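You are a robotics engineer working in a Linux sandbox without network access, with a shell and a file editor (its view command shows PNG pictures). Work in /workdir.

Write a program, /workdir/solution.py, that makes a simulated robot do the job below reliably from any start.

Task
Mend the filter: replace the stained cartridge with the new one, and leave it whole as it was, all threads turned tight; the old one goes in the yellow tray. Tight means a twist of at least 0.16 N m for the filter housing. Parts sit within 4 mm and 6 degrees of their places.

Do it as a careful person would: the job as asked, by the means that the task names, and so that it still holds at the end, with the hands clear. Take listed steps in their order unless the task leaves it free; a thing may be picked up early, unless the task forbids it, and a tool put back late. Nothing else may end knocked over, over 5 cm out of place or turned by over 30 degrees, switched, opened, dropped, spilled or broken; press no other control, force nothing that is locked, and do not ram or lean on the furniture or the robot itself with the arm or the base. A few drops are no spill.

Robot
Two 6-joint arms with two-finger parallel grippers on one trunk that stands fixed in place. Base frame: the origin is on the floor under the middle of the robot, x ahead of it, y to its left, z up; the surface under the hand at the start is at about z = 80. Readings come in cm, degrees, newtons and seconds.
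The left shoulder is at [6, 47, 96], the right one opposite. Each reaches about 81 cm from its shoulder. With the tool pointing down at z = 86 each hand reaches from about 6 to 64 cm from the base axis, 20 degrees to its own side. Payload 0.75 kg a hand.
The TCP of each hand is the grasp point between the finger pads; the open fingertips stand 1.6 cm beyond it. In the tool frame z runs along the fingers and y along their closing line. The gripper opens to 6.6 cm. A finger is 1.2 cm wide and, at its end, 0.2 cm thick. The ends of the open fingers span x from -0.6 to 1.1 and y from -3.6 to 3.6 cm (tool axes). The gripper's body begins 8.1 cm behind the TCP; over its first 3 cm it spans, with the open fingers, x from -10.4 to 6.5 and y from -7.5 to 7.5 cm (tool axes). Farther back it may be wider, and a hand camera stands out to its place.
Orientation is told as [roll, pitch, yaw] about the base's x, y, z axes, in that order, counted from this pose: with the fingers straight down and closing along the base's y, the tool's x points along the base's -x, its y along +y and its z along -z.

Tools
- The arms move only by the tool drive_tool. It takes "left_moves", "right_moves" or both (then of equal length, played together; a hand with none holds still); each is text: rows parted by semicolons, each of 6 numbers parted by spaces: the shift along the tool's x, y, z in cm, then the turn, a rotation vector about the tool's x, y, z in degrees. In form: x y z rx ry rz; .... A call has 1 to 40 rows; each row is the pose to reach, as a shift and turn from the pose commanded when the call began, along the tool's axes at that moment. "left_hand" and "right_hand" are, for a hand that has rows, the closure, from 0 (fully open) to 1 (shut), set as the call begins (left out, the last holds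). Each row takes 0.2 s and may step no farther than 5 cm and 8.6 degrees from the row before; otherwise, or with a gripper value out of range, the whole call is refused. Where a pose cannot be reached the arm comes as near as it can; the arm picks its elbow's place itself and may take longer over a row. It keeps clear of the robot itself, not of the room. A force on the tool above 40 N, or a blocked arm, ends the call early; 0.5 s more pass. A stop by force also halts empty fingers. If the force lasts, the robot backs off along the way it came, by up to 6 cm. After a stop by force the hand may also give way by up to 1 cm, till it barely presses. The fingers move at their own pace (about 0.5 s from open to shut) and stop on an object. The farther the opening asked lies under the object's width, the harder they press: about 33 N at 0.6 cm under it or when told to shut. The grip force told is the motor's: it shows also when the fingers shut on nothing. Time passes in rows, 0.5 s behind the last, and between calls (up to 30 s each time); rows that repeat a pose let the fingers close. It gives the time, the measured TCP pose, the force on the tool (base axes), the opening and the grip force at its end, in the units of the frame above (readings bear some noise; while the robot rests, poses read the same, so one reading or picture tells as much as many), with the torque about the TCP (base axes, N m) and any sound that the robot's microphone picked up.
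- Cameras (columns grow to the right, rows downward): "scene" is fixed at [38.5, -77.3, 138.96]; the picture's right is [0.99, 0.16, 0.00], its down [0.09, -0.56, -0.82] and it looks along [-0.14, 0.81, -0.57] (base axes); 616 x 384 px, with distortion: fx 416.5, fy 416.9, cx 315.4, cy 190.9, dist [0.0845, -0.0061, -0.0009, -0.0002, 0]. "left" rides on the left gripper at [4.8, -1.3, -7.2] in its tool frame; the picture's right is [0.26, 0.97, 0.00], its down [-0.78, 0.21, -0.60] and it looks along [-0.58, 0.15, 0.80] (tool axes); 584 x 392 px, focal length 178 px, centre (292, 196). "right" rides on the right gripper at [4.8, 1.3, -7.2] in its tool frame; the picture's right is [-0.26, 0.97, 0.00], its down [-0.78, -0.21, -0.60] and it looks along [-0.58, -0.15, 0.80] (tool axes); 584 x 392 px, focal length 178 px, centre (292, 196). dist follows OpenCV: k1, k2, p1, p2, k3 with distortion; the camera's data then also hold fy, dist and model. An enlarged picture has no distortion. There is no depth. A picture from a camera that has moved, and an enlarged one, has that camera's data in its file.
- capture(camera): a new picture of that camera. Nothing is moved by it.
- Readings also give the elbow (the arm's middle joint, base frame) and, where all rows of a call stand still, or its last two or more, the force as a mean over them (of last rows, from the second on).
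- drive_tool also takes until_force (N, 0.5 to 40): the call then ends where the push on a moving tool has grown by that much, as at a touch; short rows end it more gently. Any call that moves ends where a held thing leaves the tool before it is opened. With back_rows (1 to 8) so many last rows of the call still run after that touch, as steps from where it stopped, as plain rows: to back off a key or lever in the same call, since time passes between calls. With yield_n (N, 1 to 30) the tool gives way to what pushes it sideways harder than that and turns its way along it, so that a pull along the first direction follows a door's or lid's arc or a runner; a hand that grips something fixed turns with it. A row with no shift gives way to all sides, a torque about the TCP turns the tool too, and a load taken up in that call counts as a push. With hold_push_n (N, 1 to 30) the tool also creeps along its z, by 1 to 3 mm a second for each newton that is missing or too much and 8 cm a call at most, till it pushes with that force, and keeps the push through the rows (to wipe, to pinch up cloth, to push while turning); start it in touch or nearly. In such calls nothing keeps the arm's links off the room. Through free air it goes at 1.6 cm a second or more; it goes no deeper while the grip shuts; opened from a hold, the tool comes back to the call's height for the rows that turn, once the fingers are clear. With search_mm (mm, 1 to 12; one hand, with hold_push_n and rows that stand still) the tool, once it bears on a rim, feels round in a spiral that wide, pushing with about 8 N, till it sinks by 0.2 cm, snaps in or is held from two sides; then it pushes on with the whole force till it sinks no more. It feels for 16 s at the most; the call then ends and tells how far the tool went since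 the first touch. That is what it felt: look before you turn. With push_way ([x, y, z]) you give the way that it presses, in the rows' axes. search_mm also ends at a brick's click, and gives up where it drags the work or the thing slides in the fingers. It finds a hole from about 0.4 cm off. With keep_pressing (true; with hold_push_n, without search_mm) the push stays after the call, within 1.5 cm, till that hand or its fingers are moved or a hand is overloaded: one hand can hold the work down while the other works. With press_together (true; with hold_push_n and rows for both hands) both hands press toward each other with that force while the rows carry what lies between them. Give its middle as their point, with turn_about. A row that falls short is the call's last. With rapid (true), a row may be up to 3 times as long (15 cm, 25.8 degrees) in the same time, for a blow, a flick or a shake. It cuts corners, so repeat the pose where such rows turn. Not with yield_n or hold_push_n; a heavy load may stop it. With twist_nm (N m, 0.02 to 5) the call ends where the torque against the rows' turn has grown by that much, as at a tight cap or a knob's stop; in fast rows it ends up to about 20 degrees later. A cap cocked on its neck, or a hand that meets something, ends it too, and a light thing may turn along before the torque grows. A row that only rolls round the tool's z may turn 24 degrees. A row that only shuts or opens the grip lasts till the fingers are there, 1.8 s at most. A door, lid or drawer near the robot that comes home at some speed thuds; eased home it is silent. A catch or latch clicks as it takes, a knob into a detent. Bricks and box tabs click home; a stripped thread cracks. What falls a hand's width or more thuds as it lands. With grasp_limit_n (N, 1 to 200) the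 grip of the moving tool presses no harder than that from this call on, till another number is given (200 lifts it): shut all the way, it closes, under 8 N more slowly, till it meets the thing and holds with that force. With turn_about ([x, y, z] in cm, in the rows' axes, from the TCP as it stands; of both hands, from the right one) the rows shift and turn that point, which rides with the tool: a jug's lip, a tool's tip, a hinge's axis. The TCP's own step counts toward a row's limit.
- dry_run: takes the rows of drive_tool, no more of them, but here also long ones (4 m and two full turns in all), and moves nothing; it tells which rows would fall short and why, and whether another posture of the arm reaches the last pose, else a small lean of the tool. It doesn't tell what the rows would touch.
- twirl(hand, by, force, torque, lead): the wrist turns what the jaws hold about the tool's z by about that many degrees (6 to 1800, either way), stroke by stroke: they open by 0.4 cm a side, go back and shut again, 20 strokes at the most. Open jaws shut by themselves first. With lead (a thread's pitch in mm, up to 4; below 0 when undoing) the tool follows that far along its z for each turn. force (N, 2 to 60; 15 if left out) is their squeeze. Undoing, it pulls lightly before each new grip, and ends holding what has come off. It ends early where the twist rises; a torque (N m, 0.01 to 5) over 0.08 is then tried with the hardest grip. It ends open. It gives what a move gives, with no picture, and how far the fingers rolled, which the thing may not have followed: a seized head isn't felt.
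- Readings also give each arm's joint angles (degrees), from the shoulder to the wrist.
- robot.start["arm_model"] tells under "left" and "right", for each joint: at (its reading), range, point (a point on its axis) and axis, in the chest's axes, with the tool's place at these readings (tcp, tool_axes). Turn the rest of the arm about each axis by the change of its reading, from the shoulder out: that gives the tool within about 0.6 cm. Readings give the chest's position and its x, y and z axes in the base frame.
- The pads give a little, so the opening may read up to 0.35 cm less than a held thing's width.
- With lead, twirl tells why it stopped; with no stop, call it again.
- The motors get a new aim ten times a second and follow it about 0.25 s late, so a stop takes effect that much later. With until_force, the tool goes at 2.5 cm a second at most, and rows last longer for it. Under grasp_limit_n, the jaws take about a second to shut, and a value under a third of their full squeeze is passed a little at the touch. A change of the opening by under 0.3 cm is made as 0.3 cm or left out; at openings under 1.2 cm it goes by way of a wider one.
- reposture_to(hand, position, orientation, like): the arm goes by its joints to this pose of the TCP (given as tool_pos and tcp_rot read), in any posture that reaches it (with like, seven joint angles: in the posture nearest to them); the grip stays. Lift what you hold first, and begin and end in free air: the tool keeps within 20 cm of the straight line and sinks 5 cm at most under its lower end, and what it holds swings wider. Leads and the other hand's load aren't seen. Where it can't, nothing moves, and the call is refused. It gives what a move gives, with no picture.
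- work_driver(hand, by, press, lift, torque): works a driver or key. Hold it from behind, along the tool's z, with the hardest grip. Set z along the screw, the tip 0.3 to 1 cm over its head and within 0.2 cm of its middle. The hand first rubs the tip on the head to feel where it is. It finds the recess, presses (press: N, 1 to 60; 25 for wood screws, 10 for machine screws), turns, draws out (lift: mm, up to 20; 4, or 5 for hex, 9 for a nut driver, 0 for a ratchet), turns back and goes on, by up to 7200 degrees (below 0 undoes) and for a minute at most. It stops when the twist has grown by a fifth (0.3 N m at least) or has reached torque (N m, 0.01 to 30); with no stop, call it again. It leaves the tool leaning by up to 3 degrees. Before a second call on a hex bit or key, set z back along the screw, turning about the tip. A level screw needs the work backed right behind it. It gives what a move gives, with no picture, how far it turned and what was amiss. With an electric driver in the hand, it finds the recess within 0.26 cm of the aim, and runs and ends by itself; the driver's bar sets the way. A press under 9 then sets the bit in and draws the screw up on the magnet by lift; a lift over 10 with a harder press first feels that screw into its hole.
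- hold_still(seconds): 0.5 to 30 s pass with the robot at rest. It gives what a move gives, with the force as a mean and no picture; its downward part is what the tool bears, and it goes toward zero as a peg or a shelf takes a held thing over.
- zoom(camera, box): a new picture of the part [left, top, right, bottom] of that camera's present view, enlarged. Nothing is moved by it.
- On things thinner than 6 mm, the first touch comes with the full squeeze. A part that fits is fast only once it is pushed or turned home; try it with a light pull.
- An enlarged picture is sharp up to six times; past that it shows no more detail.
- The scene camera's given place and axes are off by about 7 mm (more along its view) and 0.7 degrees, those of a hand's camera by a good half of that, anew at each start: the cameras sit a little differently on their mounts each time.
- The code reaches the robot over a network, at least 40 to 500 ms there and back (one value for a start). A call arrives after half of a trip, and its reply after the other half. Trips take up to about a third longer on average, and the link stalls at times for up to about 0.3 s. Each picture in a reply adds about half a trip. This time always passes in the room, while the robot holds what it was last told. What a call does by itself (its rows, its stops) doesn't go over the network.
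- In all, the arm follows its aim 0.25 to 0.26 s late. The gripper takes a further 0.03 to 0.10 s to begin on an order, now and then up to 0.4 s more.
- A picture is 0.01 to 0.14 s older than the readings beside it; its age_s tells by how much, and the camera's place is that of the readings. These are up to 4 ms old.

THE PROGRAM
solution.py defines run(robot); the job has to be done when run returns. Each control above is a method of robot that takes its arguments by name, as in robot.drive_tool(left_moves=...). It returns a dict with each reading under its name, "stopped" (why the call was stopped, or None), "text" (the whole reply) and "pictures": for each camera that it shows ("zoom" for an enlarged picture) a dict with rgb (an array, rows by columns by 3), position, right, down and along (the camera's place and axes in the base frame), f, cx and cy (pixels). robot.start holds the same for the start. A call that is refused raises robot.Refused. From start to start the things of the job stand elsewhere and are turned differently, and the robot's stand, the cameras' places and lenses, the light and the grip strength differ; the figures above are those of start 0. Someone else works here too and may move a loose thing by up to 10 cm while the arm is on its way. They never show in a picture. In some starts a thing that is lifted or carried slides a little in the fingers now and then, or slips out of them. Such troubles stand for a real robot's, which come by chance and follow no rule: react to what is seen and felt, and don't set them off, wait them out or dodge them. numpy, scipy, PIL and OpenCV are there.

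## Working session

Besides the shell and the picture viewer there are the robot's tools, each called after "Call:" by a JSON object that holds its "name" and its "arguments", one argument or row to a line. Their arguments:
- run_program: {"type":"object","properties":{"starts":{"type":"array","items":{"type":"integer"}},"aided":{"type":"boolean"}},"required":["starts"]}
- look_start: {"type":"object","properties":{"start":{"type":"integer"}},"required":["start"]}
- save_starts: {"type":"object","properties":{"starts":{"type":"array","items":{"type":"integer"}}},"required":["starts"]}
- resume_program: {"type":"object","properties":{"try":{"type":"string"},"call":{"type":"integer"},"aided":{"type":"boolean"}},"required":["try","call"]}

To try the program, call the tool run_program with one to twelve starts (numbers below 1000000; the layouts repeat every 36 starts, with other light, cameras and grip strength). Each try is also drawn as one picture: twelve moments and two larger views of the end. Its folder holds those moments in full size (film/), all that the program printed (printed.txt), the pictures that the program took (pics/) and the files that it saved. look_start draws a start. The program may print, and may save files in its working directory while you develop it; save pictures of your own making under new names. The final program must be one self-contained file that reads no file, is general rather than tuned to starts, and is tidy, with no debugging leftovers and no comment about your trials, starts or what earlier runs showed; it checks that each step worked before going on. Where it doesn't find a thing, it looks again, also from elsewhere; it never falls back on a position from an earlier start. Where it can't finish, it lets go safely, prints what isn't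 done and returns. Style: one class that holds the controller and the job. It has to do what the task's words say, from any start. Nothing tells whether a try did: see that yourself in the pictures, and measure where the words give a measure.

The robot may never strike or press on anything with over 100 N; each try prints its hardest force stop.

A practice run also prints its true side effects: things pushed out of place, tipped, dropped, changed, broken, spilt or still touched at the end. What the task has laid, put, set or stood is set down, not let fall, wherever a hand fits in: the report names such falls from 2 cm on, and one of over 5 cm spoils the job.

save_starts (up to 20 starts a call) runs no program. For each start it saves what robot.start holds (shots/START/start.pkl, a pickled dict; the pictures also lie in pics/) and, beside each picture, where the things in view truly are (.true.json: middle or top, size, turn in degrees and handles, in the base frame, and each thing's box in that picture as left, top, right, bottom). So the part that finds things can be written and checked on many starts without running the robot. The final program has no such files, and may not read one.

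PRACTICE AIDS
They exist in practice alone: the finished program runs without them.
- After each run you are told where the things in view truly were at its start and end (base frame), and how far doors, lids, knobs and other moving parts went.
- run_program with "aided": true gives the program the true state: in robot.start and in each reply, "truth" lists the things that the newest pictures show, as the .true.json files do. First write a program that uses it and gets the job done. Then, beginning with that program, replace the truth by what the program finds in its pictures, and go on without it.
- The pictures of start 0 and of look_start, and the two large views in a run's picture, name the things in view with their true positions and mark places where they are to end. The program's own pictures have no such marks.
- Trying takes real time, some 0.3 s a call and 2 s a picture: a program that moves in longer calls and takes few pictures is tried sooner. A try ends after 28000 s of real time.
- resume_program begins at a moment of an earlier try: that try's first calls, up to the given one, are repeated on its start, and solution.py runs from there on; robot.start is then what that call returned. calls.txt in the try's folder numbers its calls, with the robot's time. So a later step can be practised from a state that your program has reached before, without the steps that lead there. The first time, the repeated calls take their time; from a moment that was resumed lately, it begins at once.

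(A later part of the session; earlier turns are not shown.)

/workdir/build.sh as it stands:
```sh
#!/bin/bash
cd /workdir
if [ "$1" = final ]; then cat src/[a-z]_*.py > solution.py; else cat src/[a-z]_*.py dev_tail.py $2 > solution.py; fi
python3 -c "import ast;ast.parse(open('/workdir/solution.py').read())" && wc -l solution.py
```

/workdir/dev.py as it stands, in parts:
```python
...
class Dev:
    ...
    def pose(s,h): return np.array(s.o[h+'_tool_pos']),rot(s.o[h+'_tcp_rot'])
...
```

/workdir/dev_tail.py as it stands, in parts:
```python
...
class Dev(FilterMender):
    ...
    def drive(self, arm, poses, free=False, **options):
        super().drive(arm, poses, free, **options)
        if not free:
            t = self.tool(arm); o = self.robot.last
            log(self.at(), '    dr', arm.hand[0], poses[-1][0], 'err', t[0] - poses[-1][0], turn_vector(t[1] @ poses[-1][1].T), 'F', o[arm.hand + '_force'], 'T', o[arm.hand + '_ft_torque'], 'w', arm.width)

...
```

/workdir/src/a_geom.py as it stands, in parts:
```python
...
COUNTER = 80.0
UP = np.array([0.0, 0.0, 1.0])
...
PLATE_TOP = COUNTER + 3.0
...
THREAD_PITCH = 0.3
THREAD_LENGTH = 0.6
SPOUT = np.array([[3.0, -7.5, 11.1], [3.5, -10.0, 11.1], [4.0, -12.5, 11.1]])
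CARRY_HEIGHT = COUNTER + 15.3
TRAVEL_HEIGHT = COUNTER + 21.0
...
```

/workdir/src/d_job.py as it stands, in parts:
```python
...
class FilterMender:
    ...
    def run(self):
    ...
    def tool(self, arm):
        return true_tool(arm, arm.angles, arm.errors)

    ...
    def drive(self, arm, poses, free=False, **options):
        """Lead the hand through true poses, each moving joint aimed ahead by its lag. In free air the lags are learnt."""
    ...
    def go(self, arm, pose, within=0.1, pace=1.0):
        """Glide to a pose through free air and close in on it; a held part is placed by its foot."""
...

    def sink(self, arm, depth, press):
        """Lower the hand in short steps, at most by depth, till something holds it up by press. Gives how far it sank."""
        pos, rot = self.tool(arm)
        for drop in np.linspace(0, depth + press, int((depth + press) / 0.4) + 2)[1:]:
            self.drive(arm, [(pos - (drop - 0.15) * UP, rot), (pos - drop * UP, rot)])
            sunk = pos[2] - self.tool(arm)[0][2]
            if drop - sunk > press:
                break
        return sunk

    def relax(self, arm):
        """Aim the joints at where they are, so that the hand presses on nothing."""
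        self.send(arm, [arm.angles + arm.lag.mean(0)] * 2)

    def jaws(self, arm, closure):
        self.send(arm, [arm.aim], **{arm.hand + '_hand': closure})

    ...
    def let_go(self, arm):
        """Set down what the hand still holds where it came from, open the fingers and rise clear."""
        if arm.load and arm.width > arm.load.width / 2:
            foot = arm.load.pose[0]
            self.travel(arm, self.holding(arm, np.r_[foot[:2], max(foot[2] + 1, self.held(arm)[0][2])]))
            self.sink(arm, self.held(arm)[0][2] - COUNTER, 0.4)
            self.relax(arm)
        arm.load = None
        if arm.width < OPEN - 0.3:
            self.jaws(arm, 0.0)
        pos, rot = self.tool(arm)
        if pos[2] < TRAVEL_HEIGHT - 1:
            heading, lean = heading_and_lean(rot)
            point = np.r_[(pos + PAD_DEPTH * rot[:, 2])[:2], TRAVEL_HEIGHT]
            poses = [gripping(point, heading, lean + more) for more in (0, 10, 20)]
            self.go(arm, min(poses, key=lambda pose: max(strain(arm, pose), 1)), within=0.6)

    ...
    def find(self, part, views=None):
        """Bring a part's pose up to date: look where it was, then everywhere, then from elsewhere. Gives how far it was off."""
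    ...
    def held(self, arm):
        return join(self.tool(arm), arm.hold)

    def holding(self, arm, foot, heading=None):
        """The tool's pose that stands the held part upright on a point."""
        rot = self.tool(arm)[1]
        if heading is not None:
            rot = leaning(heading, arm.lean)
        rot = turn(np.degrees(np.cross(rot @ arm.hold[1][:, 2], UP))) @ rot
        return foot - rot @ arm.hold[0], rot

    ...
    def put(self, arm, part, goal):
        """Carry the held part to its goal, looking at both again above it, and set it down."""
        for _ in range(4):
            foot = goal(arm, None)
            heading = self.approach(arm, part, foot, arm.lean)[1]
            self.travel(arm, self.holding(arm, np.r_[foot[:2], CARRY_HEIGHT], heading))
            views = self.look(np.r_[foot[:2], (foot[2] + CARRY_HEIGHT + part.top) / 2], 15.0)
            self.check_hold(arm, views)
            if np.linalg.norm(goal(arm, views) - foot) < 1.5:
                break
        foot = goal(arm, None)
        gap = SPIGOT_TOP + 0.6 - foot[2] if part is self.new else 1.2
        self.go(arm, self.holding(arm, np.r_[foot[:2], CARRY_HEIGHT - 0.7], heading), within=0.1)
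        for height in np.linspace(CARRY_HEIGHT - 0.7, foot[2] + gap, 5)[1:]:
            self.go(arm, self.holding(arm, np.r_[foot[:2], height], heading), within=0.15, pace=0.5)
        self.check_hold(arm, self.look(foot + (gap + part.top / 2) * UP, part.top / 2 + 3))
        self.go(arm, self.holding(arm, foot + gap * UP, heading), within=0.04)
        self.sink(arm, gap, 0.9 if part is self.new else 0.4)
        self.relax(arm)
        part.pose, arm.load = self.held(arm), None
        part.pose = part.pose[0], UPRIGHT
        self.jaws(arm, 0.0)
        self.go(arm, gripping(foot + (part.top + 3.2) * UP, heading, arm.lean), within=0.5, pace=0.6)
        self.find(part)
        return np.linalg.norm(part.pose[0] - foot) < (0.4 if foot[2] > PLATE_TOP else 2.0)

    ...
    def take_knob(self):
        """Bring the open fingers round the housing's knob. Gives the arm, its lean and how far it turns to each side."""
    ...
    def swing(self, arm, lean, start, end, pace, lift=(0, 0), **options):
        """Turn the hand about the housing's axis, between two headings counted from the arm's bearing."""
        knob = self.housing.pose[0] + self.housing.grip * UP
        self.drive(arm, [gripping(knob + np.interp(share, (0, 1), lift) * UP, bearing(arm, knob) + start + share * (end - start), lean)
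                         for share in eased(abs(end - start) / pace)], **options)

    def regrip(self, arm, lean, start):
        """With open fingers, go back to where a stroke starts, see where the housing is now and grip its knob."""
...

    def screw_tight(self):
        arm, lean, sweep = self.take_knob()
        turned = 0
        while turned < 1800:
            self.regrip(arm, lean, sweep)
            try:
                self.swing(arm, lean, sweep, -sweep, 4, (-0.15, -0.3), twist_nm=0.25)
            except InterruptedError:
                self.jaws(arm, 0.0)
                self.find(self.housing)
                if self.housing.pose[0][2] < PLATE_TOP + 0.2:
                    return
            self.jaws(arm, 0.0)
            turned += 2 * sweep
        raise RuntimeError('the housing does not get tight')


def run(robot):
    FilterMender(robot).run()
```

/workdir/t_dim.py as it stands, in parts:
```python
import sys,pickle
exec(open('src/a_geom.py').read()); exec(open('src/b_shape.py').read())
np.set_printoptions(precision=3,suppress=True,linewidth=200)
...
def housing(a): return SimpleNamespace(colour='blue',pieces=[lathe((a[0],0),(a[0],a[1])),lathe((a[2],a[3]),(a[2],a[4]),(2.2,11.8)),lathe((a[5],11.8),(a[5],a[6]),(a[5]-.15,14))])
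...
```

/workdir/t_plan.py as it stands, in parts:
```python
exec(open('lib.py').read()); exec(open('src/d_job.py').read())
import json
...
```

```bash
cd /workdir
python3 - <<'E'
s=open('src/d_job.py').read()
a=s.index('    def screw_tight(self):'); b=s.index('def run(robot):')
s=s[:a]+'''    def screw_tight(self):
        """Turn the housing down in strokes; near its seat go in small steps and read the twist after each."""
        arm, lean, sweep = self.take_knob()
        for _ in range(int(900 / sweep)):
            self.regrip(arm, lean, sweep)
            height = self.housing.pose[0][2] - PLATE_TOP
            at, step, twist = sweep, 360 * height / THREAD_PITCH - 130, 0.0
            while at > -sweep and twist < TIGHT:
                end = max(-sweep, at - max(step, 3 if twist > 0.2 else 9))
                self.swing(arm, lean, at, end, 5, [-0.1 - (sweep - angle) * THREAD_PITCH / 360 for angle in (at, end)])
                at, step, twist = end, 0, -arm.twist / np.cos(np.radians(lean))
            self.relax(arm)
            self.jaws(arm, 0.0)
            if twist >= TIGHT:
                self.find(self.housing)
                if self.housing.pose[0][2] < PLATE_TOP + 0.2:
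                    return
        raise RuntimeError('the housing does not get tight')


'''+s[b:]
s=s.replace('''    def sink(self, arm, depth, press):
        """Lower the hand in short steps, at most by depth, till something holds it up by press. Gives how far it sank."""
        pos, rot = self.tool(arm)
        for drop in np.linspace(0, depth + press, int((depth + press) / 0.4) + 2)[1:]:
            self.drive(arm, [(pos - (drop - 0.15) * UP, rot), (pos - drop * UP, rot)])
            sunk = pos[2] - self.tool(arm)[0][2]
            if drop - sunk > press:
                break
        return sunk
''','''    def sink(self, arm, pose, press):
        """Lower the hand in short steps toward a pose, till its aim lies by press under where something holds it up."""
        pos, rot = pose
        for height in np.arange(self.tool(arm)[0][2] - pos[2] - 0.35, -press - 0.5, -0.35):
            self.drive(arm, [(pos + (height + 0.15) * UP, rot), (pos + height * UP, rot)])
            if self.tool(arm)[0][2] - pos[2] - height > press:
                break
        self.relax(arm)
''')
s=s.replace('''            self.sink(arm, self.held(arm)[0][2] - COUNTER, 0.4)
            self.relax(arm)
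''','''            self.sink(arm, self.holding(arm, foot), 0.4)
''')
s=s.replace('''        self.go(arm, self.holding(arm, foot + gap * UP, heading), within=0.04)
        self.sink(arm, gap, 0.9 if part is self.new else 0.4)
        self.relax(arm)
''','''        self.go(arm, self.holding(arm, foot + gap * UP, heading), within=0.08 if foot[2] > PLATE_TOP else 0.3)
        self.sink(arm, self.holding(arm, foot, heading), 0.8 if part is self.new else 0.4)
''')
s=s.replace('''        self.go(arm, self.holding(arm, np.r_[foot[:2], CARRY_HEIGHT - 0.7], heading), within=0.1)
        for height in np.linspace(CARRY_HEIGHT - 0.7, foot[2] + gap, 5)[1:]:
            self.go(arm, self.holding(arm, np.r_[foot[:2], height], heading), within=0.15, pace=0.5)
''','''        over_cartridge = part is self.housing and foot[2] > PLATE_TOP
        for height in np.linspace(foot[2] + gap, CARRY_HEIGHT - 0.7, 5 if over_cartridge else 1)[::-1]:
            self.go(arm, self.holding(arm, np.r_[foot[:2], height], heading), within=0.15, pace=0.6)
''')
open('src/d_job.py','w').write(s)
s=open('src/a_geom.py').read()
s=s.replace("THREAD_LENGTH = 0.6\n","THREAD_LENGTH = 0.6\nTIGHT = 0.42\n")
open('src/a_geom.py','w').write(s)
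s=open('dev_tail.py').read()
s=s.replace("'w', arm.width)","'w', arm.width, 'tw %.2f' % arm.twist)")
open('dev_tail.py','w').write(s)
E
./build.sh
```

```text
1224 solution.py
```

Call:
{"name": "run_program", "arguments": {
  "starts": [18,0,4,5],
  "aided": true
}}

```text
start 18: the program ran to its end; ended at 647 s after 373 calls; force stops 0; side effects: none; picture: runs/020_start18/film.png
truly, at the start (base frame, cm): cartridge middle [32.5, -0.1, 84.6], turned 98.0 degrees; filter housing middle [36.5, -10.0, 90.0], turned -90.0 degrees; stained cartridge middle [36.5, -10.0, 88.8], turned -90.0 degrees; scrap top [35.0, -32.5, 80.4], turned -88.0 degrees; water filter base middle [36.5, -13.8, 87.0], turned -90.0 degrees; yellow tray middle [35.0, -32.5, 81.1], turned -88.0 degrees; mug middle [54.0, -41.0, 84.7], turned -120.0 degrees; dial middle [55.0, -1.0, 84.8], turned to 0.0 degrees (shut 0.0, open 355.0); kitchen timer middle [55.0, -1.0, 81.7], turned -100.0 degrees; rice cooker heat dial middle [59.3, -23.8, 85.2], turned to 210.0 degrees (shut 210.0, open 0.0); ginger root middle [53.5, 7.0, 81.1], turned -10.0 degrees; small sauce bowl middle [54.5, -12.0, 82.5], turned -120.0 degrees; striped tea towel middle [36.1, -59.7, 80.1], its own corners [[24.8, -46.2, 80.1], [24.4, -72.0, 80.1], [46.6, -72.7, 80.3], [47.1, -46.9, 80.1]], 100% lying open; pepper mill's head middle [65.0, -5.0, 94.7], turned to 0.0 degrees (shut 0.0, open 360.0); small rice bowl middle [43.2, 29.0, 82.8], turned -100.0 degrees; rice cooker lid middle [72.3, -25.1, 101.5], turned -96.0 degrees
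truly, at the end (base frame, cm): cartridge middle [36.4, -10.0, 88.8], turned 117.0 degrees; filter housing middle [36.4, -10.0, 90.0], turned 137.0 degrees; stained cartridge middle [35.4, -32.4, 85.0], turned -128.0 degrees; scrap top [35.0, -32.5, 80.4], turned -88.0 degrees; yellow tray middle [35.0, -32.5, 81.1], turned -88.0 degrees; water filter base middle [36.4, -13.8, 87.0], turned -90.0 degrees; small rice bowl middle [43.2, 29.0, 82.8], turned -100.0 degrees; ginger root middle [53.5, 7.0, 81.1], turned -10.0 degrees; dial middle [55.0, -1.0, 84.8], turned to 0.0 degrees (shut 0.0, open 355.0); kitchen timer middle [55.0, -1.0, 81.7], turned -100.0 degrees; induction plate heat dial middle [56.4, 24.0, 83.7], turned to 210.0 degrees (shut 210.0, open 0.0); mug middle [54.0, -41.0, 84.7], turned -120.0 degrees; small sauce bowl middle [54.5, -12.0, 82.5], turned -120.0 degrees; rice cooker heat dial middle [59.3, -23.8, 85.2], turned to 210.0 degrees (shut 210.0, open 0.0); pepper mill's head middle [65.0, -5.0, 94.7], turned to 0.0 degrees (shut 0.0, open 360.0); striped tea towel middle [36.1, -59.7, 80.1], its own corners [[24.8, -46.2, 80.1], [24.4, -72.0, 80.1], [46.6, -72.7, 80.3], [47.1, -46.9, 80.1]], 100% lying open
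truly, parts that move: dial turns from 0 (shut) to 355 (open) degrees: 0 at the start, 0 to 0 on the way, 0 at the end; rice cooker heat dial turns from 210 (shut) to 0 (open) degrees: 210 at the start, 210 to 210 on the way, 210 at the end; pepper mill's head turns from 0 (shut) to 360 (open) degrees: 0 at the start, 0 to 0 on the way, 0 at the end; induction plate heat dial turns from 210 (shut) to 0 (open) degrees: 210 at the start, 210 to 210 on the way, 210 at the end; kettle lid turns from 0 (shut) to 82 (open) degrees: -0 at the start, -0 to -0 on the way, -0 at the end; kettle switch turns from 0 (shut) to 14 (open) degrees: 0 at the start, 0 to 0 on the way, 0 at the end
The filter is mended.

start 0: the program ran to its end; ended at 675 s after 360 calls; force stops 0; side effects: none; picture: runs/020_start0/film.png
truly, at the start (base frame, cm): cartridge middle [39.6, 14.4, 84.6], turned 41.0 degrees; filter housing middle [41.5, -5.0, 90.0], turned -90.0 degrees; stained cartridge middle [41.5, -5.0, 88.8], turned -90.0 degrees; scrap top [40.0, -27.5, 80.4], turned -88.0 degrees; yellow tray middle [40.0, -27.5, 81.1], turned -88.0 degrees; water filter base middle [41.5, -8.8, 87.0], turned -90.0 degrees; mug middle [59.0, -36.0, 84.7], turned -120.0 degrees; rice cooker heat dial middle [64.3, -18.8, 85.2], turned to 210.0 degrees (shut 210.0, open 0.0); small sauce bowl middle [59.5, -7.0, 82.5], turned -120.0 degrees; dial middle [60.0, 4.0, 84.8], turned to 0.0 degrees (shut 0.0, open 355.0); ginger root middle [58.5, 12.0, 81.1], turned -10.0 degrees; small rice bowl middle [48.2, 34.0, 82.8], turned -100.0 degrees; kitchen timer middle [60.0, 4.0, 81.7], turned -100.0 degrees; striped tea towel middle [41.1, -54.7, 80.1], its own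 corners [[29.8, -41.2, 80.1], [29.4, -67.0, 80.1], [51.6, -67.7, 80.3], [52.1, -42.0, 80.1]], 100% lying open; rice cooker lid middle [77.3, -20.2, 101.5], turned -96.0 degrees; pepper mill's head middle [70.0, 0.0, 94.7], turned to 0.0 degrees (shut 0.0, open 360.0)
truly, at the end (base frame, cm): cartridge middle [41.5, -5.1, 88.8], turned 80.0 degrees; filter housing middle [41.4, -5.0, 90.0], turned -25.0 degrees; stained cartridge middle [40.3, -27.6, 85.0], turned -140.0 degrees; scrap top [40.0, -27.5, 80.4], turned -88.0 degrees; yellow tray middle [40.0, -27.5, 81.1], turned -88.0 degrees; water filter base middle [41.4, -8.8, 87.0], turned -90.0 degrees; small rice bowl middle [48.2, 34.0, 82.8], turned -100.0 degrees; dial middle [60.0, 4.0, 84.8], turned to 0.0 degrees (shut 0.0, open 355.0); ginger root middle [58.5, 12.0, 81.1], turned -10.0 degrees; kitchen timer middle [60.0, 4.0, 81.7], turned -100.0 degrees; mug middle [59.0, -36.0, 84.7], turned -120.0 degrees; small sauce bowl middle [59.5, -7.0, 82.5], turned -120.0 degrees; rice cooker heat dial middle [64.3, -18.8, 85.2], turned to 210.0 degrees (shut 210.0, open 0.0); induction plate heat dial middle [61.4, 29.0, 83.7], turned to 210.0 degrees (shut 210.0, open 0.0); pepper mill's head middle [70.0, 0.0, 94.7], turned to 0.0 degrees (shut 0.0, open 360.0); striped tea towel middle [41.1, -54.7, 80.1], its own corners [[29.8, -41.2, 80.1], [29.4, -67.0, 80.1], [51.6, -67.7, 80.3], [52.1, -42.0, 80.1]], 100% lying open
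truly, parts that move: rice cooker heat dial turns from 210 (shut) to 0 (open) degrees: 210 at the start, 210 to 210 on the way, 210 at the end; dial turns from 0 (shut) to 355 (open) degrees: 0 at the start, 0 to 0 on the way, 0 at the end; pepper mill's head turns from 0 (shut) to 360 (open) degrees: 0 at the start, 0 to 0 on the way, 0 at the end; induction plate heat dial turns from 210 (shut) to 0 (open) degrees: 210 at the start, 210 to 210 on the way, 210 at the end; kettle lid turns from 0 (shut) to 82 (open) degrees: -0 at the start, -0 to -0 on the way, -0 at the end; kettle switch turns from 0 (shut) to 14 (open) degrees: 0 at the start, 0 to 0 on the way, 0 at the end
The filter is mended.

start 4: the program ran to its end; ended at 822 s after 467 calls; force stops 0; side effects: none; picture: runs/020_start4/film.png
truly, at the start (base frame, cm): cartridge middle [41.1, 7.5, 84.6], turned -52.0 degrees; filter housing middle [36.5, -5.0, 90.0], turned -90.0 degrees; stained cartridge middle [36.5, -5.0, 88.8], turned -90.0 degrees; scrap top [35.0, -27.5, 80.4], turned -88.0 degrees; water filter base middle [36.5, -8.8, 87.0], turned -90.0 degrees; yellow tray middle [35.0, -27.5, 81.1], turned -88.0 degrees; dial middle [55.0, 4.0, 84.8], turned to 0.0 degrees (shut 0.0, open 355.0); ginger root middle [53.5, 12.0, 81.1], turned -10.0 degrees; kitchen timer middle [55.0, 4.0, 81.7], turned -100.0 degrees; small rice bowl middle [43.2, 34.0, 82.8], turned -100.0 degrees; small sauce bowl middle [54.5, -7.0, 82.5], turned -120.0 degrees; pepper mill's head middle [65.0, 0.0, 94.7], turned to 0.0 degrees (shut 0.0, open 360.0); mug middle [54.0, -36.0, 84.7], turned -120.0 degrees; rice cooker heat dial middle [59.3, -18.8, 85.2], turned to 210.0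 degrees (shut 210.0, open 0.0); induction plate heat dial middle [56.4, 29.0, 83.7], turned to 210.0 degrees (shut 210.0, open 0.0); pepper mill middle [65.0, 0.0, 86.1], turned -90.0 degrees
truly, at the end (base frame, cm): cartridge middle [36.4, -5.1, 88.8], turned -12.0 degrees; filter housing middle [36.4, -5.0, 90.0], turned 69.0 degrees; stained cartridge middle [34.6, -27.5, 85.0], turned 177.0 degrees; scrap top [35.0, -27.5, 80.4], turned -88.0 degrees; yellow tray middle [35.0, -27.5, 81.1], turned -88.0 degrees; water filter base middle [36.4, -8.8, 87.0], turned -90.0 degrees; small rice bowl middle [43.2, 34.0, 82.8], turned -100.0 degrees; dial middle [55.0, 4.0, 84.8], turned to 0.0 degrees (shut 0.0, open 355.0); ginger root middle [53.5, 12.0, 81.1], turned -10.0 degrees; kitchen timer middle [55.0, 4.0, 81.7], turned -100.0 degrees; mug middle [54.0, -36.0, 84.7], turned -120.0 degrees; rice cooker heat dial middle [59.3, -18.8, 85.2], turned to 210.0 degrees (shut 210.0, open 0.0); induction plate heat dial middle [56.4, 29.0, 83.7], turned to 210.0 degrees (shut 210.0, open 0.0); small sauce bowl middle [54.5, -7.0, 82.5], turned -120.0 degrees; striped tea towel middle [36.1, -54.7, 80.1], its own corners [[24.8, -41.2, 80.1], [24.4, -67.0, 80.1], [46.6, -67.7, 80.3], [47.1, -42.0, 80.1]], 100% lying open; pepper mill's head middle [65.0, 0.0, 94.7], turned to 0.0 degrees (shut 0.0, open 360.0)
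truly, parts that move: dial turns from 0 (shut) to 355 (open) degrees: 0 at the start, 0 to 0 on the way, 0 at the end; pepper mill's head turns from 0 (shut) to 360 (open) degrees: 0 at the start, 0 to 0 on the way, 0 at the end; rice cooker heat dial turns from 210 (shut) to 0 (open) degrees: 210 at the start, 210 to 210 on the way, 210 at the end; induction plate heat dial turns from 210 (shut) to 0 (open) degrees: 210 at the start, 210 to 210 on the way, 210 at the end; kettle switch turns from 0 (shut) to 14 (open) degrees: 0 at the start, 0 to 0 on the way, 0 at the end
The filter is mended.

start 5: the program ran to its end; ended at 118 s after 51 calls; force stops 0; side effects: none; picture: runs/020_start5/film.png
truly, at the start (base frame, cm): cartridge middle [32.4, 20.0, 84.6], turned 124.0 degrees; filter housing middle [36.5, 0.0, 90.0], turned -90.0 degrees; stained cartridge middle [36.5, 0.0, 88.8], turned -90.0 degrees; scrap top [35.0, -22.5, 80.4], turned -88.0 degrees; water filter base middle [36.5, -3.8, 87.0], turned -90.0 degrees; dial middle [55.0, 9.0, 84.8], turned to 0.0 degrees (shut 0.0, open 355.0); kitchen timer middle [55.0, 9.0, 81.7], turned -100.0 degrees; ginger root middle [53.5, 17.0, 81.1], turned -10.0 degrees; yellow tray middle [35.0, -22.5, 81.1], turned -88.0 degrees; pepper mill's head middle [65.0, 5.0, 94.7], turned to 0.0 degrees (shut 0.0, open 360.0); small sauce bowl middle [54.5, -2.0, 82.5], turned -120.0 degrees; small rice bowl middle [43.2, 39.0, 82.8], turned -100.0 degrees; pepper mill middle [65.0, 5.0, 86.1], turned -90.0 degrees; induction plate heat dial middle [56.4, 34.0, 83.7], turned to 210.0 degrees (shut 210.0, open 0.0); rice cooker heat dial middle [59.3, -13.8, 85.2], turned to 210.0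 degrees (shut 210.0, open 0.0); mug middle [54.0, -31.0, 84.7], turned -120.0 degrees
truly, at the end (base frame, cm): cartridge middle [32.4, 20.0, 84.6], turned 124.0 degrees; filter housing middle [36.5, 0.0, 90.0], turned -90.0 degrees; stained cartridge middle [36.5, 0.0, 88.8], turned -90.0 degrees; scrap top [35.0, -22.5, 80.4], turned -88.0 degrees; yellow tray middle [35.0, -22.5, 81.1], turned -88.0 degrees; water filter base middle [36.5, -3.8, 87.0], turned -90.0 degrees; small rice bowl middle [43.2, 39.0, 82.8], turned -100.0 degrees; mug middle [54.0, -31.0, 84.7], turned -120.0 degrees; striped tea towel middle [36.1, -49.7, 80.1], its own corners [[24.8, -36.2, 80.1], [24.4, -62.0, 80.1], [46.6, -62.7, 80.3], [47.1, -37.0, 80.1]], 100% lying open; ginger root middle [53.5, 17.0, 81.1], turned -10.0 degrees; rice cooker heat dial middle [59.3, -13.8, 85.2], turned to 210.0 degrees (shut 210.0, open 0.0); dial middle [55.0, 9.0, 84.8], turned to 0.0 degrees (shut 0.0, open 355.0); induction plate heat dial middle [56.4, 34.0, 83.7], turned to 210.0 degrees (shut 210.0, open 0.0); kitchen timer middle [55.0, 9.0, 81.7], turned -100.0 degrees; small sauce bowl middle [54.5, -2.0, 82.5], turned -120.0 degrees
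truly, parts that move: dial turns from 0 (shut) to 355 (open) degrees: 0 at the start, 0 to 0 on the way, 0 at the end; pepper mill's head turns from 0 (shut) to 360 (open) degrees: 0 at the start, 0 to 0 on the way, 0 at the end; induction plate heat dial turns from 210 (shut) to 0 (open) degrees: 210 at the start, 210 to 210 on the way, 210 at the end; rice cooker heat dial turns from 210 (shut) to 0 (open) degrees: 210 at the start, 210 to 210 on the way, 210 at the end; kettle switch turns from 0 (shut) to 14 (open) degrees: 0 at the start, 0 to 0 on the way, 0 at the end
Stopped: the tray is nowhere to be seen. Not done: find the filter, the new cartridge and the tray; unscrew the housing; set the housing aside; put the stained cartridge in the tray; fit the new cartridge; put the housing back; screw the housing tight.
```

```bash
cd /workdir && for s in 18 0 4; do echo "--- $s"; grep -E "!!|==|NONE|FAILED" runs/020_start$s/log.txt | cut -c1-150; grep "  dr" runs/020_start$s/log.txt | tail -12 | sed 's/.*tw/tw/' | tr '\n' ' '; echo; done; grep -v "  go" runs/020_start5/log.txt | cut -c1-200
```

```text
--- 18
== plate yaw 0.7 scene [-0.54  0.87 -1.08]
[31 t71] == knob right (0, 80)
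[107 t244] == choose housing right 0 [ 47.5 -29.   80. ]
[143 t290] == choose stained cartridge right 10 [ 34.93 -32.23  80.4 ]
[168 t326] m17 tray NONE [ 34.72 -32.29  79.98] ax [ 0. -0.] [0.39 0.39 0.39] T [35.0, -32.5] z80.0 yaw-88.0 tilt0
[189 t350] == choose new cartridge right 5 [35.96 -9.93 84.2 ]
[234 t408] == choose housing right 0 [35.99 -9.87 83.6 ]
[285 t476] == knob right (0, 80)
tw -0.02 tw -0.00 tw 0.04 tw -0.04 tw -0.04 tw -0.00 tw -0.04 tw 0.03 tw -0.09 tw -0.07 tw -0.19 tw -0.63 
--- 0
== plate yaw 0.3 scene [ 0.07 -0.6  -0.26]
[35 t79] == knob right (0, 80)
[97 t232] == choose housing right 20 [ 53.  -24.5  80. ]
[134 t285] == choose stained cartridge right 10 [ 40.36 -27.81  80.4 ]
[175 t346] == choose new cartridge left 30 [41.54 -5.17 84.2 ]
[222 t417] == choose housing right 20 [41.53 -5.12 83.6 ]
[279 t503] == knob right (0, 80)
tw -0.06 tw -0.06 tw -0.06 tw -0.10 tw -0.07 tw -0.06 tw -0.08 tw -0.18 tw -0.32 tw -0.29 tw -0.37 tw -0.79 
--- 4
== plate yaw -0.8 scene [-0.63  0.48 -1.26]
[35 t75] == knob right (0, 80)
[148 t346] == choose housing right 25 [29.  6. 80.]
[188 t398] == choose stained cartridge right 0 [ 35.61 -27.73  80.4 ]
[230 t458] == choose new cartridge left 20 [36.82 -5.41 84.2 ]
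[287 t533] == choose housing right 25 [36.89 -5.44 83.6 ]
  !! STOP 307 stopped in row 5 (right hand): the held thing left the tool; the commanded pose is now the measured one
[312 t566] == choose housing right 25 [36.89 -5.44 83.6 ]
[368 t640] == knob right (0, 80)
tw -0.07 tw -0.14 tw -0.07 tw -0.10 tw -0.01 tw 0.01 tw -0.06 tw -0.01 tw -0.16 tw -0.18 tw -0.35 tw -0.80 
[21 t50] m1 housing OK [36.2  -0.08 82.9 ] ax [-0. -0.] [0.71 0.   0.   0.58 0.72 0.64 0.54 0.   0.  ] T [36.5, 0.0] z83.0 yaw-90.0 tilt0
[24 t50] m2 new cartridge NONE [35.01 13.42 79.03] ax [ 0. -0.] [0.32 0.12 0.   0.21 0.23 0.31 0.06 0.31 0.  ] T [32.4, 20.0] z80.0 yaw124.0 tilt0
[26 t50]   fix left FAILED
[27 t50]   fix right FAILED
[27 t50] m3 new cartridge NONE [34.01 12.96 79.89] ax [-0.  0.] [0.24 0.44 0.  ] T [32.4, 20.0] z80.0 yaw124.0 tilt0
[31 t76]   fix left FAILED
[32 t76]   fix right FAILED
[32 t76] m4 new cartridge OK [34.01 13.29 79.66] ax [-0.  0.] [0.28 0.9  0.13] T [32.4, 20.0] z80.0 yaw124.0 tilt0
[32 t76] m5 tray NONE [ 38.06 -18.17  80.  ] ax [0. 0.] [0.02 0.   0.29 0.   0.41 0.22 0.08 0.06 0.36] T [35.0, -22.5] z80.0 yaw-88.0 tilt0
[34 t76]   fix left FAILED
[35 t76]   fix right FAILED
[35 t76] m6 tray NONE [ 35.69 -17.28  80.  ] ax [-0. -0.] [0.12 0.05 0.45] T [35.0, -22.5] z80.0 yaw-88.0 tilt0
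[37 t76]   fix left FAILED
[38 t76]   fix right FAILED
[38 t76] m7 tray NONE [ 35.68 -17.27  80.  ] ax [-0. -0.] [0.12 0.07 0.44] T [35.0, -22.5] z80.0 yaw-88.0 tilt0
[42 t93]   fix left FAILED
[43 t93]   fix right FAILED
[43 t93] m8 tray NONE [ 39.51 -17.02  80.  ] ax [ 0. -0.] [0.31 0.   0.  ] T [35.0, -22.5] z80.0 yaw-88.0 tilt0
[47 t106]   fix l [ 2.95  2.93 -5.52] [ 0.21 -0.15  0.08] sp 0.02
[48 t106]   fix right FAILED
[48 t106] m9 tray NONE [ 38.32 -18.3   80.  ] ax [-0. -0.] [0.31 0.2  0.22] T [35.0, -22.5] z80.0 yaw-88.0 tilt0
cpu 21.909839353 calls 51 clock 117.5
```

View /workdir/runs/020_start5/film.png

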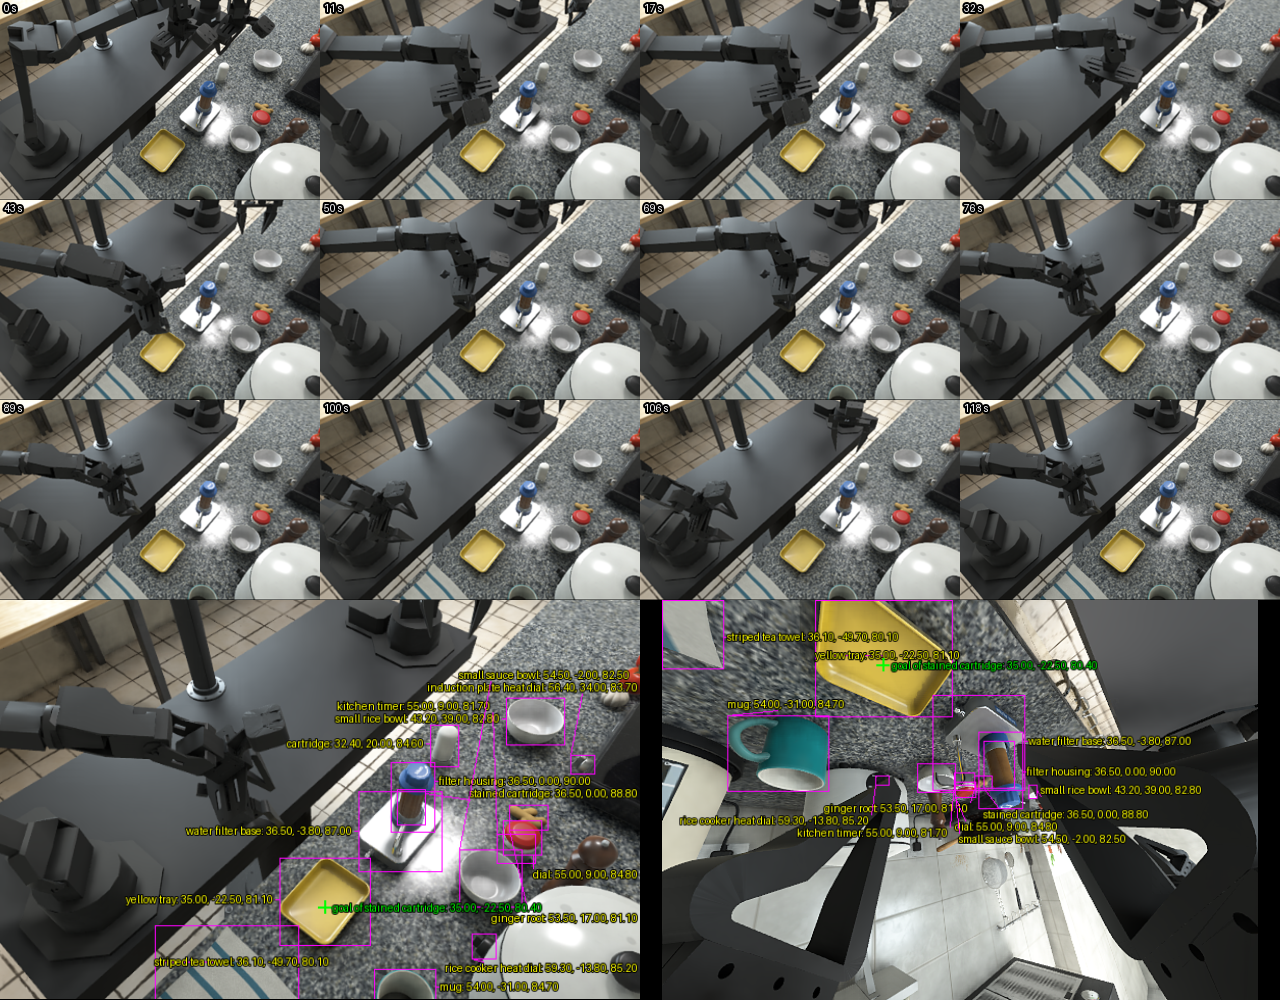

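```bash
cd /workdir && ls runs/020_start5/pics | grep png | head -20; cat sheet.py; cat lib.py; python3 sheet.py /tmp/s.png 3 0.6 $(ls runs/020_start5/pics/*.png | sed -n 13,15p)
```

```text
000_left.png
000_right.png
000_scene.png
006_zoom.png
007_left.png
008_right.png
016_left.png
018_right.png
022_left.png
024_right.png
028_left.png
029_right.png
030_zoom.png
032_zoom.png
033_zoom.png
034_zoom.png
035_left.png
036_right.png
041_zoom.png
042_left.png
import cv2,glob,sys,numpy as np,os
# usage: sheet.py out cols scale files...
out,cols,sc=sys.argv[1],int(sys.argv[2]),float(sys.argv[3]); ims=[]
for f in sys.argv[4:]:
    a=cv2.imread(f); c=np.zeros((392,616,3),np.uint8)
    if a.shape[0]>392 or a.shape[1]>616:
        k=min(392/a.shape[0],616/a.shape[1]); a=cv2.resize(a,None,fx=k,fy=k,interpolation=cv2.INTER_AREA)
    c[:a.shape[0],:a.shape[1]]=a[:392,:616]
    c=cv2.resize(c,None,fx=sc,fy=sc,interpolation=cv2.INTER_AREA)
    cv2.putText(c,os.path.basename(f)[:-4],(3,14),0,0.5,(0,255,255),1); ims.append(c)
while len(ims)%cols: ims.append(ims[0]*0)
cv2.imwrite(out,np.vstack([np.hstack(ims[i:i+cols]) for i in range(0,len(ims),cols)]))
import sys,pickle,time,glob
for _f in sorted(glob.glob('/workdir/src/[a-c]_*.py')): exec(open(_f).read())
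np.set_printoptions(precision=2,suppress=True,linewidth=200)
def draw(v,parts,k=1):
    im=cv2.resize(v.rgb[:,:,::-1],None,fx=k,fy=k,interpolation=cv2.INTER_CUBIC)
    for part,pose in parts:
        pts,n=outline(part.pieces,pose,v,getattr(v,'hidden',()))
        for p in project(v,pose[0]+pts@pose[1].T): cv2.circle(im,tuple(np.round((p+.5)*k-.5).astype(int)),1,(0,0,255),-1)
    return im
```

View /tmp/s.png

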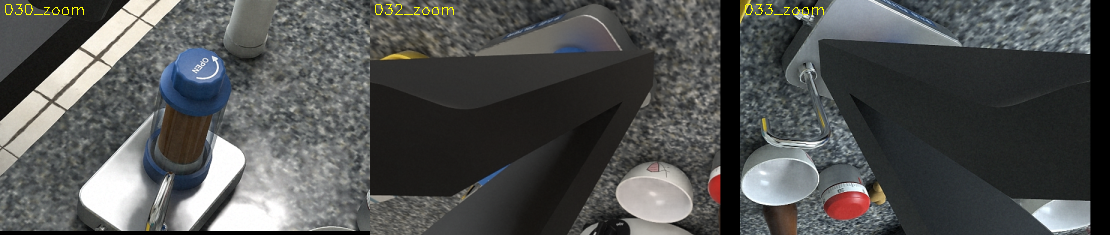

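```bash
cd /workdir && grep -E "housing" runs/020_start4/log.txt | cut -c1-150 | head -16; awk '/choose housing/{c++} c==2' runs/020_start4/log.txt | grep -v " fix " | cut -c1-170;  awk '/choose housing/{c++} c==3' runs/020_start4/log.txt | grep -v " fix " | cut -c1-170 | head -14; sed -n 300,309p runs/020_start4/calls.txt; grep -E " m[0-9]+ " runs/020_start18/log.txt | cut -c1-150 | sed -n 9,32p
```

```text
[21 t43] m1 housing OK [36.9  -5.38 82.93] ax [-0. -0.] [0.79 0.   0.   0.66 0.48 0.63 0.44 0.   0.44] T [36.5, -5.0] z83.0 yaw-90.0 tilt0
[34 t72] m4 housing OK [36.86 -5.36 82.88] ax [ 0. -0.] [0.69 0.63 0.83] T [36.5, -5.0] z83.0 yaw-90.0 tilt0
[39 t80] m5 housing OK [36.87 -5.38 82.86] ax [ 0. -0.] [0.49 0.61 0.9 ] T [36.5, -5.0] z83.0 yaw-90.0 tilt0
[51 t108] m6 housing OK [36.87 -5.41 82.96] ax [0. 0.] [0.4  0.73 0.91] T [36.5, -5.0] z83.2 yaw70.0 tilt0
[62 t135] m7 housing OK [36.85 -5.41 83.1 ] ax [0. 0.] [0.41 0.73 0.89] T [36.5, -5.0] z83.3 yaw-130.0 tilt0
[73 t161] m8 housing OK [36.86 -5.41 83.21] ax [0. 0.] [0.39 0.72 0.93] T [36.5, -5.0] z83.4 yaw30.0 tilt0
[85 t189] m9 housing OK [36.87 -5.42 83.33] ax [0. 0.] [0.33 0.68 0.93] T [36.5, -5.0] z83.6 yaw-170.0 tilt0
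[96 t215] m10 housing OK [36.85 -5.42 83.41] ax [0. 0.] [0.52 0.62 0.93] T [36.5, -5.0] z83.6 yaw-10.0 tilt0
[107 t242] m11 housing OK [36.84 -5.44 83.41] ax [0. 0.] [0.48 0.63 0.95] T [36.4, -5.0] z83.6 yaw147.0 tilt0
[118 t269] m12 housing OK [36.83 -5.43 83.41] ax [0. 0.] [0.48 0.64 0.95] T [36.4, -5.0] z83.6 yaw-53.0 tilt0
[129 t296] m13 housing OK [36.84 -5.43 83.4 ] ax [0. 0.] [0.44 0.64 0.94] T [36.4, -5.0] z83.6 yaw106.0 tilt0
[140 t323] m14 housing OK [36.82 -5.41 83.42] ax [0. 0.] [0.56 0.6  0.9 ] T [36.4, -5.0] z83.6 yaw-94.0 tilt0
[148 t346] == choose housing right 25 [29.  6. 80.]
[154 t352] m15 housing OK [36.81 -5.41 83.45] ax [0. 0.] [0.7  0.59 0.8 ] T [36.4, -5.0] z83.6 yaw66.0 tilt0
[172 t379] m16 housing OK [29.09  6.17 95.25] ax [-0.29 -0.72] [0.92 0.62 0.73] T [28.6, 6.7] z95.4 yaw79.0 tilt1
[176 t384] m17 housing OK [28.88  5.91 81.04] ax [-0.07  0.37] [0.95 0.94 0.71] T [28.4, 6.5] z81.1 yaw79.0 tilt0
[287 t533] == choose housing right 25 [36.89 -5.44 83.6 ]
[288 t536]   go l [ 36.78  -5.28 101.66] [-59.  20.] n 1 err [-0.06  0.02  0.01] 0.15 F [0.5, -2.4, -0.2]
[289 t541]   go l [ 18.97  23.83 101.57] [-61.  35.] n 1 err [-0.13  0.03  0.82] 1.53 F [-0.6, -0.6, 1.4]
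[290 t545]   go r [ 28.82   5.76 101.  ] [67. 25.] n 1 err [ 0.03 -0.12 -0.14] 0.31 F [-1.5, -3.3, -1.1]
[293 t549]   go r [28.82  5.76 97.75] [67. 25.] n 3 err [ 0.01  0.04 -0.01] 0.20 F [0.4, 0.1, 0.1]
[297 t549] m29 housing OK [28.94  6.04 79.92] ax [0. 0.] [0.98 0.76 0.67] T [28.5, 6.6] z80.0 yaw79.0 tilt0
[298 t553]   go r [28.82  5.77 96.55] [67. 25.] n 1 err [ 0.02  0.03 -0.13] 0.27 F [0.4, 0.9, 0.4]
[303 t559]   go r [28.82  5.77 93.65] [67. 25.] n 5 err [ 0.04  0.03 -0.17] 0.18 F [0.7, 1.2, -0.1]
[304 t561]   jaws 1.0 4.03 25.4 moved [-0.06  0.04  0.24] F [-0.2, -0.6, 0.5] T [0.04, -0.05, 0.0]
[306 t564]     dr r [28.81  5.83 94.73] err [ 0.02  0.01 -0.48] [-0.37  0.17  0.02] F [1.3, 3.2, -1.0] T [0.0, -0.01, -0.02] w 4.03 tw 0.01
  !! STOP 307 stopped in row 5 (right hand): the held thing left the tool; the commanded pose is now the measured one
[308 t566]   jaws 0.0 6.59 0.1 moved [0.02 0.03 0.03] F [0.0, -1.3, 0.6] T [0.01, -0.07, 0.0]
[312 t566] m30 housing OK [28.75  5.67 79.94] ax [-0.  0.] [0.99 0.8  0.68] T [28.3, 6.2] z80.0 yaw83.0 tilt0
[312 t566] == choose housing right 25 [36.89 -5.44 83.6 ]
[313 t572]   go r [ 24.71 -21.81 101.57] [53. 35.] n 1 err [-0.11 -0.02  1.11] 2.63 F [-0.2, -0.5, -0.4]
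[315 t577]   go r [ 28.64   5.4  101.  ] [67. 25.] n 2 err [-0.01 -0.06  1.01] 1.02 F [-1.1, -1.1, -0.6]
[319 t583]   go r [28.64  5.4  97.77] [67. 25.] n 4 err [-0.07 -0.04  0.29] 0.16 F [-0.3, -1.5, -2.3]
[322 t583] m31 housing OK [28.75  5.68 79.93] ax [-0.  0.] [0.98 0.79 0.7 ] T [28.3, 6.2] z80.0 yaw83.0 tilt0
[324 t586]   go r [28.63  5.41 96.56] [67. 25.] n 2 err [ 0.   -0.04  0.1 ] 0.12 F [-0.6, -0.3, -1.5]
[325 t588]   go r [28.63  5.41 93.66] [67. 25.] n 1 err [0.01 0.05 0.12] 0.16 F [0.2, 0.9, -1.3]
[326 t590]   jaws 1.0 3.99 25.3 moved [0.01 0.   0.03] F [1.2, 3.3, -0.4] T [-0.02, 0.0, 0.0]
[328 t592]     dr r [28.66  5.44 94.82] err [0.06 0.09 0.49] [ 0.49 -0.37 -0.02] F [0.4, 2.2, -0.8] T [0.01, -0.03, 0.0] w 3.99 tw -0.01
[329 t595]   go r [ 28.72   5.52 109.18] [67. 26.] n 1 err [-0.01 -0.02  0.15] 0.32 F [0.8, 0.2, -1.3]
[331 t599]   go r [ 36.74  -5.66 109.19] [53. 25.] n 2 err [-0.02  0.03  0.05] 0.42 F [1.3, 2.1, -0.4]
[334 t599] m32 housing OK [36.81 -5.36 95.41] ax [ 0.1  -0.22] [0.91 0.46 0.87] T [36.4, -5.0] z95.7 yaw69.0 tilt0
[334 t599] m33 new cartridge OK [36.87 -5.44 84.08] ax [-0. -0.] [0.2  0.73 0.41] T [36.5, -5.1] z84.2 yaw-13.0 tilt0
[337 t604]   go r [ 36.66  -5.68 108.44] [53. 25.] n 3 err [-0.06 -0.12  0.03] 0.19 F [-1.5, -1.8, -3.1]
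300 555.8 s drive_tool
301 557.0 s drive_tool
302 558.2 s drive_tool
303 559.4 s drive_tool
304 560.9 s drive_tool
305 561.9 s drive_tool
306 563.5 s drive_tool
307 565.1 s drive_tool
308 566.4 s drive_tool
309 566.4 s zoom
[89 t195] m9 housing OK [36.04 -9.92 83.39] ax [-0.01  0.  ] [0.86 0.64 0.96] T [36.5, -10.0] z83.6 yaw-171.0 tilt0
[100 t221] m10 housing OK [35.96 -9.93 83.47] ax [-0.01  0.  ] [0.85 0.71 0.96] T [36.4, -10.0] z83.6 yaw-11.0 tilt0
[112 t247] m11 housing OK [35.96 -9.92 83.51] ax [-0.01  0.  ] [0.86 0.65 0.98] T [36.4, -10.0] z83.6 yaw149.0 tilt0
[127 t270] m12 housing OK [ 47.6  -29.04  95.34] ax [0.07 0.2 ] [0.91 0.67 0.69] T [48.0, -29.4] z95.5 yaw123.0 tilt0
[131 t276] m13 housing OK [ 47.5  -29.09  81.25] ax [-0.08  0.19] [0.99 0.34 0.81] T [47.9, -29.5] z81.3 yaw123.0 tilt0
[143 t290] m14 housing OK [ 47.76 -28.89  79.93] ax [-0.  0.] [0.97 0.18 0.86] T [48.2, -29.3] z80.0 yaw124.0 tilt0
[150 t298] m15 stained cartridge OK [35.99 -9.92 84.1 ] ax [-0. -0.] [0.56 0.73 0.86] T [36.4, -10.0] z84.2 yaw-90.0 tilt0
[168 t326] m16 stained cartridge OK [ 35.25 -32.11  95.32] ax [-5.68 -5.11] [0.49 0.55 0.7 ] T [35.2, -32.6] z95.1 yaw-128.0 tilt0
[168 t326] m17 tray NONE [ 34.72 -32.29  79.98] ax [ 0. -0.] [0.39 0.39 0.39] T [35.0, -32.5] z80.0 yaw-88.0 tilt0
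[171 t326] m18 tray OK [ 34.94 -32.29  79.99] ax [ 0. -0.] [0.5  0.55 0.51] T [35.0, -32.5] z80.0 yaw-88.0 tilt0
[175 t333] m19 stained cartridge OK [ 34.9  -32.32  81.35] ax [3.12 3.  ] [0.26 0.32 0.85] T [35.3, -32.4] z81.0 yaw-128.0 tilt8
[189 t350] m20 stained cartridge OK [ 35.08 -32.14  80.35] ax [-0. -0.] [0.18 0.71 0.36] T [35.4, -32.4] z80.4 yaw-128.0 tilt0
[198 t362] m21 new cartridge OK [32.01 -0.18 79.95] ax [-0. -0.] [1.   0.76 0.97] T [32.5, -0.1] z80.0 yaw98.0 tilt0
[211 t381] m22 new cartridge OK [36.12 -9.72 95.21] ax [-0.55 -0.88] [0.63 0.71 0.46] T [36.5, -9.8] z95.4 yaw118.0 tilt0
[211 t381] m23 boss OK [35.99 -9.87 83.  ] ax [ 0. -0.] [0.6  0.47 0.52] T [36.5, -13.8] z80.0 yaw-90.0 tilt0
[215 t386] m24 new cartridge OK [35.73 -9.86 86.42] ax [0.73 0.07] [0.34 0.9  0.32] T [36.2, -9.9] z86.4 yaw118.0 tilt1
[234 t408] m25 new cartridge OK [36.03 -9.9  84.11] ax [-0. -0.] [0.29 0.74 0.48] T [36.5, -9.9] z84.2 yaw117.0 tilt0
[242 t419] m26 housing OK [ 47.76 -28.89  79.92] ax [-0.  0.] [0.97 0.21 0.89] T [48.2, -29.3] z80.0 yaw124.0 tilt0
[253 t437] m27 housing OK [35.96 -9.91 95.05] ax [-0.14  0.53] [0.97 0.44 0.97] T [36.4, -9.9] z95.3 yaw151.0 tilt1
[253 t437] m28 new cartridge OK [36.01 -9.87 84.13] ax [-0. -0.] [0.37 0.71 0.09] T [36.5, -9.9] z84.2 yaw117.0 tilt0
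[267 t455] m29 housing OK [35.97 -9.67 84.9 ] ax [ 0.09 -0.08] [0.77 0.77 0.82] T [36.4, -9.8] z85.0 yaw151.0 tilt0
[280 t470] m30 housing OK [35.99 -9.9  83.53] ax [-0.  0.] [0.85 0.66 0.99] T [36.4, -10.0] z83.6 yaw152.0 tilt0
[284 t473] m31 housing OK [35.99 -9.9  83.53] ax [-0.  0.] [0.85 0.67 0.98] T [36.4, -10.0] z83.6 yaw152.0 tilt0
[289 t481] m32 housing OK [35.99 -9.91 83.51] ax [-0.  0.] [0.75 0.69 0.91] T [36.4, -10.0] z83.6 yaw152.0 tilt0
```

```bash
cd /workdir && python3 - <<'E'
import cv2,numpy as np
ims=[cv2.imread(f'runs/{d}/bare.png') for d in ('020_start4','020_start0','020_start18','018_start2')]
ims=[cv2.resize(i[::-1,::-1],None,fx=.65,fy=.65,interpolation=cv2.INTER_AREA) for i in ims]
cv2.imwrite('/tmp/s.png',np.vstack([np.hstack(ims[:2]),np.hstack(ims[2:])]))
E
cat t_plan.py
```

```text
exec(open('lib.py').read()); exec(open('src/d_job.py').read())
import json
seen=set()
for s in range(36):
    th={}
    for c in ('left','right','scene'):
        for t in json.load(open(f'shots/{s}/pics/000_{c}.true.json'))['things']: th[t['name']]=t
    J=FilterMender(SimpleNamespace(start=pickle.load(open(f'shots/{s}/start.pkl','rb'))))
    H=np.r_[th['filter housing']['centre'][:2],83]; C=np.r_[th['cartridge']['centre'][:2],80]; I=UPRIGHT
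    J.plate.pose=H,I; J.housing.pose=H+.6*UP,I; J.new.pose=C,I; J.tray.pose=H+[-1.5,-22.5,-3],I; J.old.pose=H+1.2*UP,I
    P=CHART_POINTS[...,:2]-H[:2]; box=lambda c,h:np.linalg.norm(np.maximum(np.abs(P-c)-h,0),axis=-1)
    J.bare=np.maximum(0,np.min([P[...,0]+10.5,-P[...,0]+23,P[...,1]+36,box([0,-2],[5.2,7.5]),box([-1.5,-22.5],[5.5,6.75])]+[np.linalg.norm(P-c[:2],axis=-1)-c[2] for c in([18,-2,5],[18.5,9,3.1],[17,17,3.5],[17.5,-31,5],[6.7,39,5.8],[*(C-H)[:2],2.2])],0)).astype(np.float32)
    out=[]
    for part,goal in ((J.housing,J.parking_place),(J.old,J.tray_place),(J.new,J.cartridge_seat),(J.housing,J.housing_seat)):
        arm,lean=J.choose(part,goal); g=goal(arm,None); a=[J.approach(arm,part,f,lean) for f in (part.pose[0],g)]
        out.append('%s%d(%+d,%+d|%d)'%(arm.hand[0],lean,a[0][1]-bearing(arm,part.pose[0]),a[1][1]-bearing(arm,g),a[0][0]+a[1][0])+(str((g-H)[:2].round().astype(int)) if goal==J.parking_place else ''))
        part.pose=g,I
    print(s,H[:2],(C-H)[:2].round().astype(int),*out)
```

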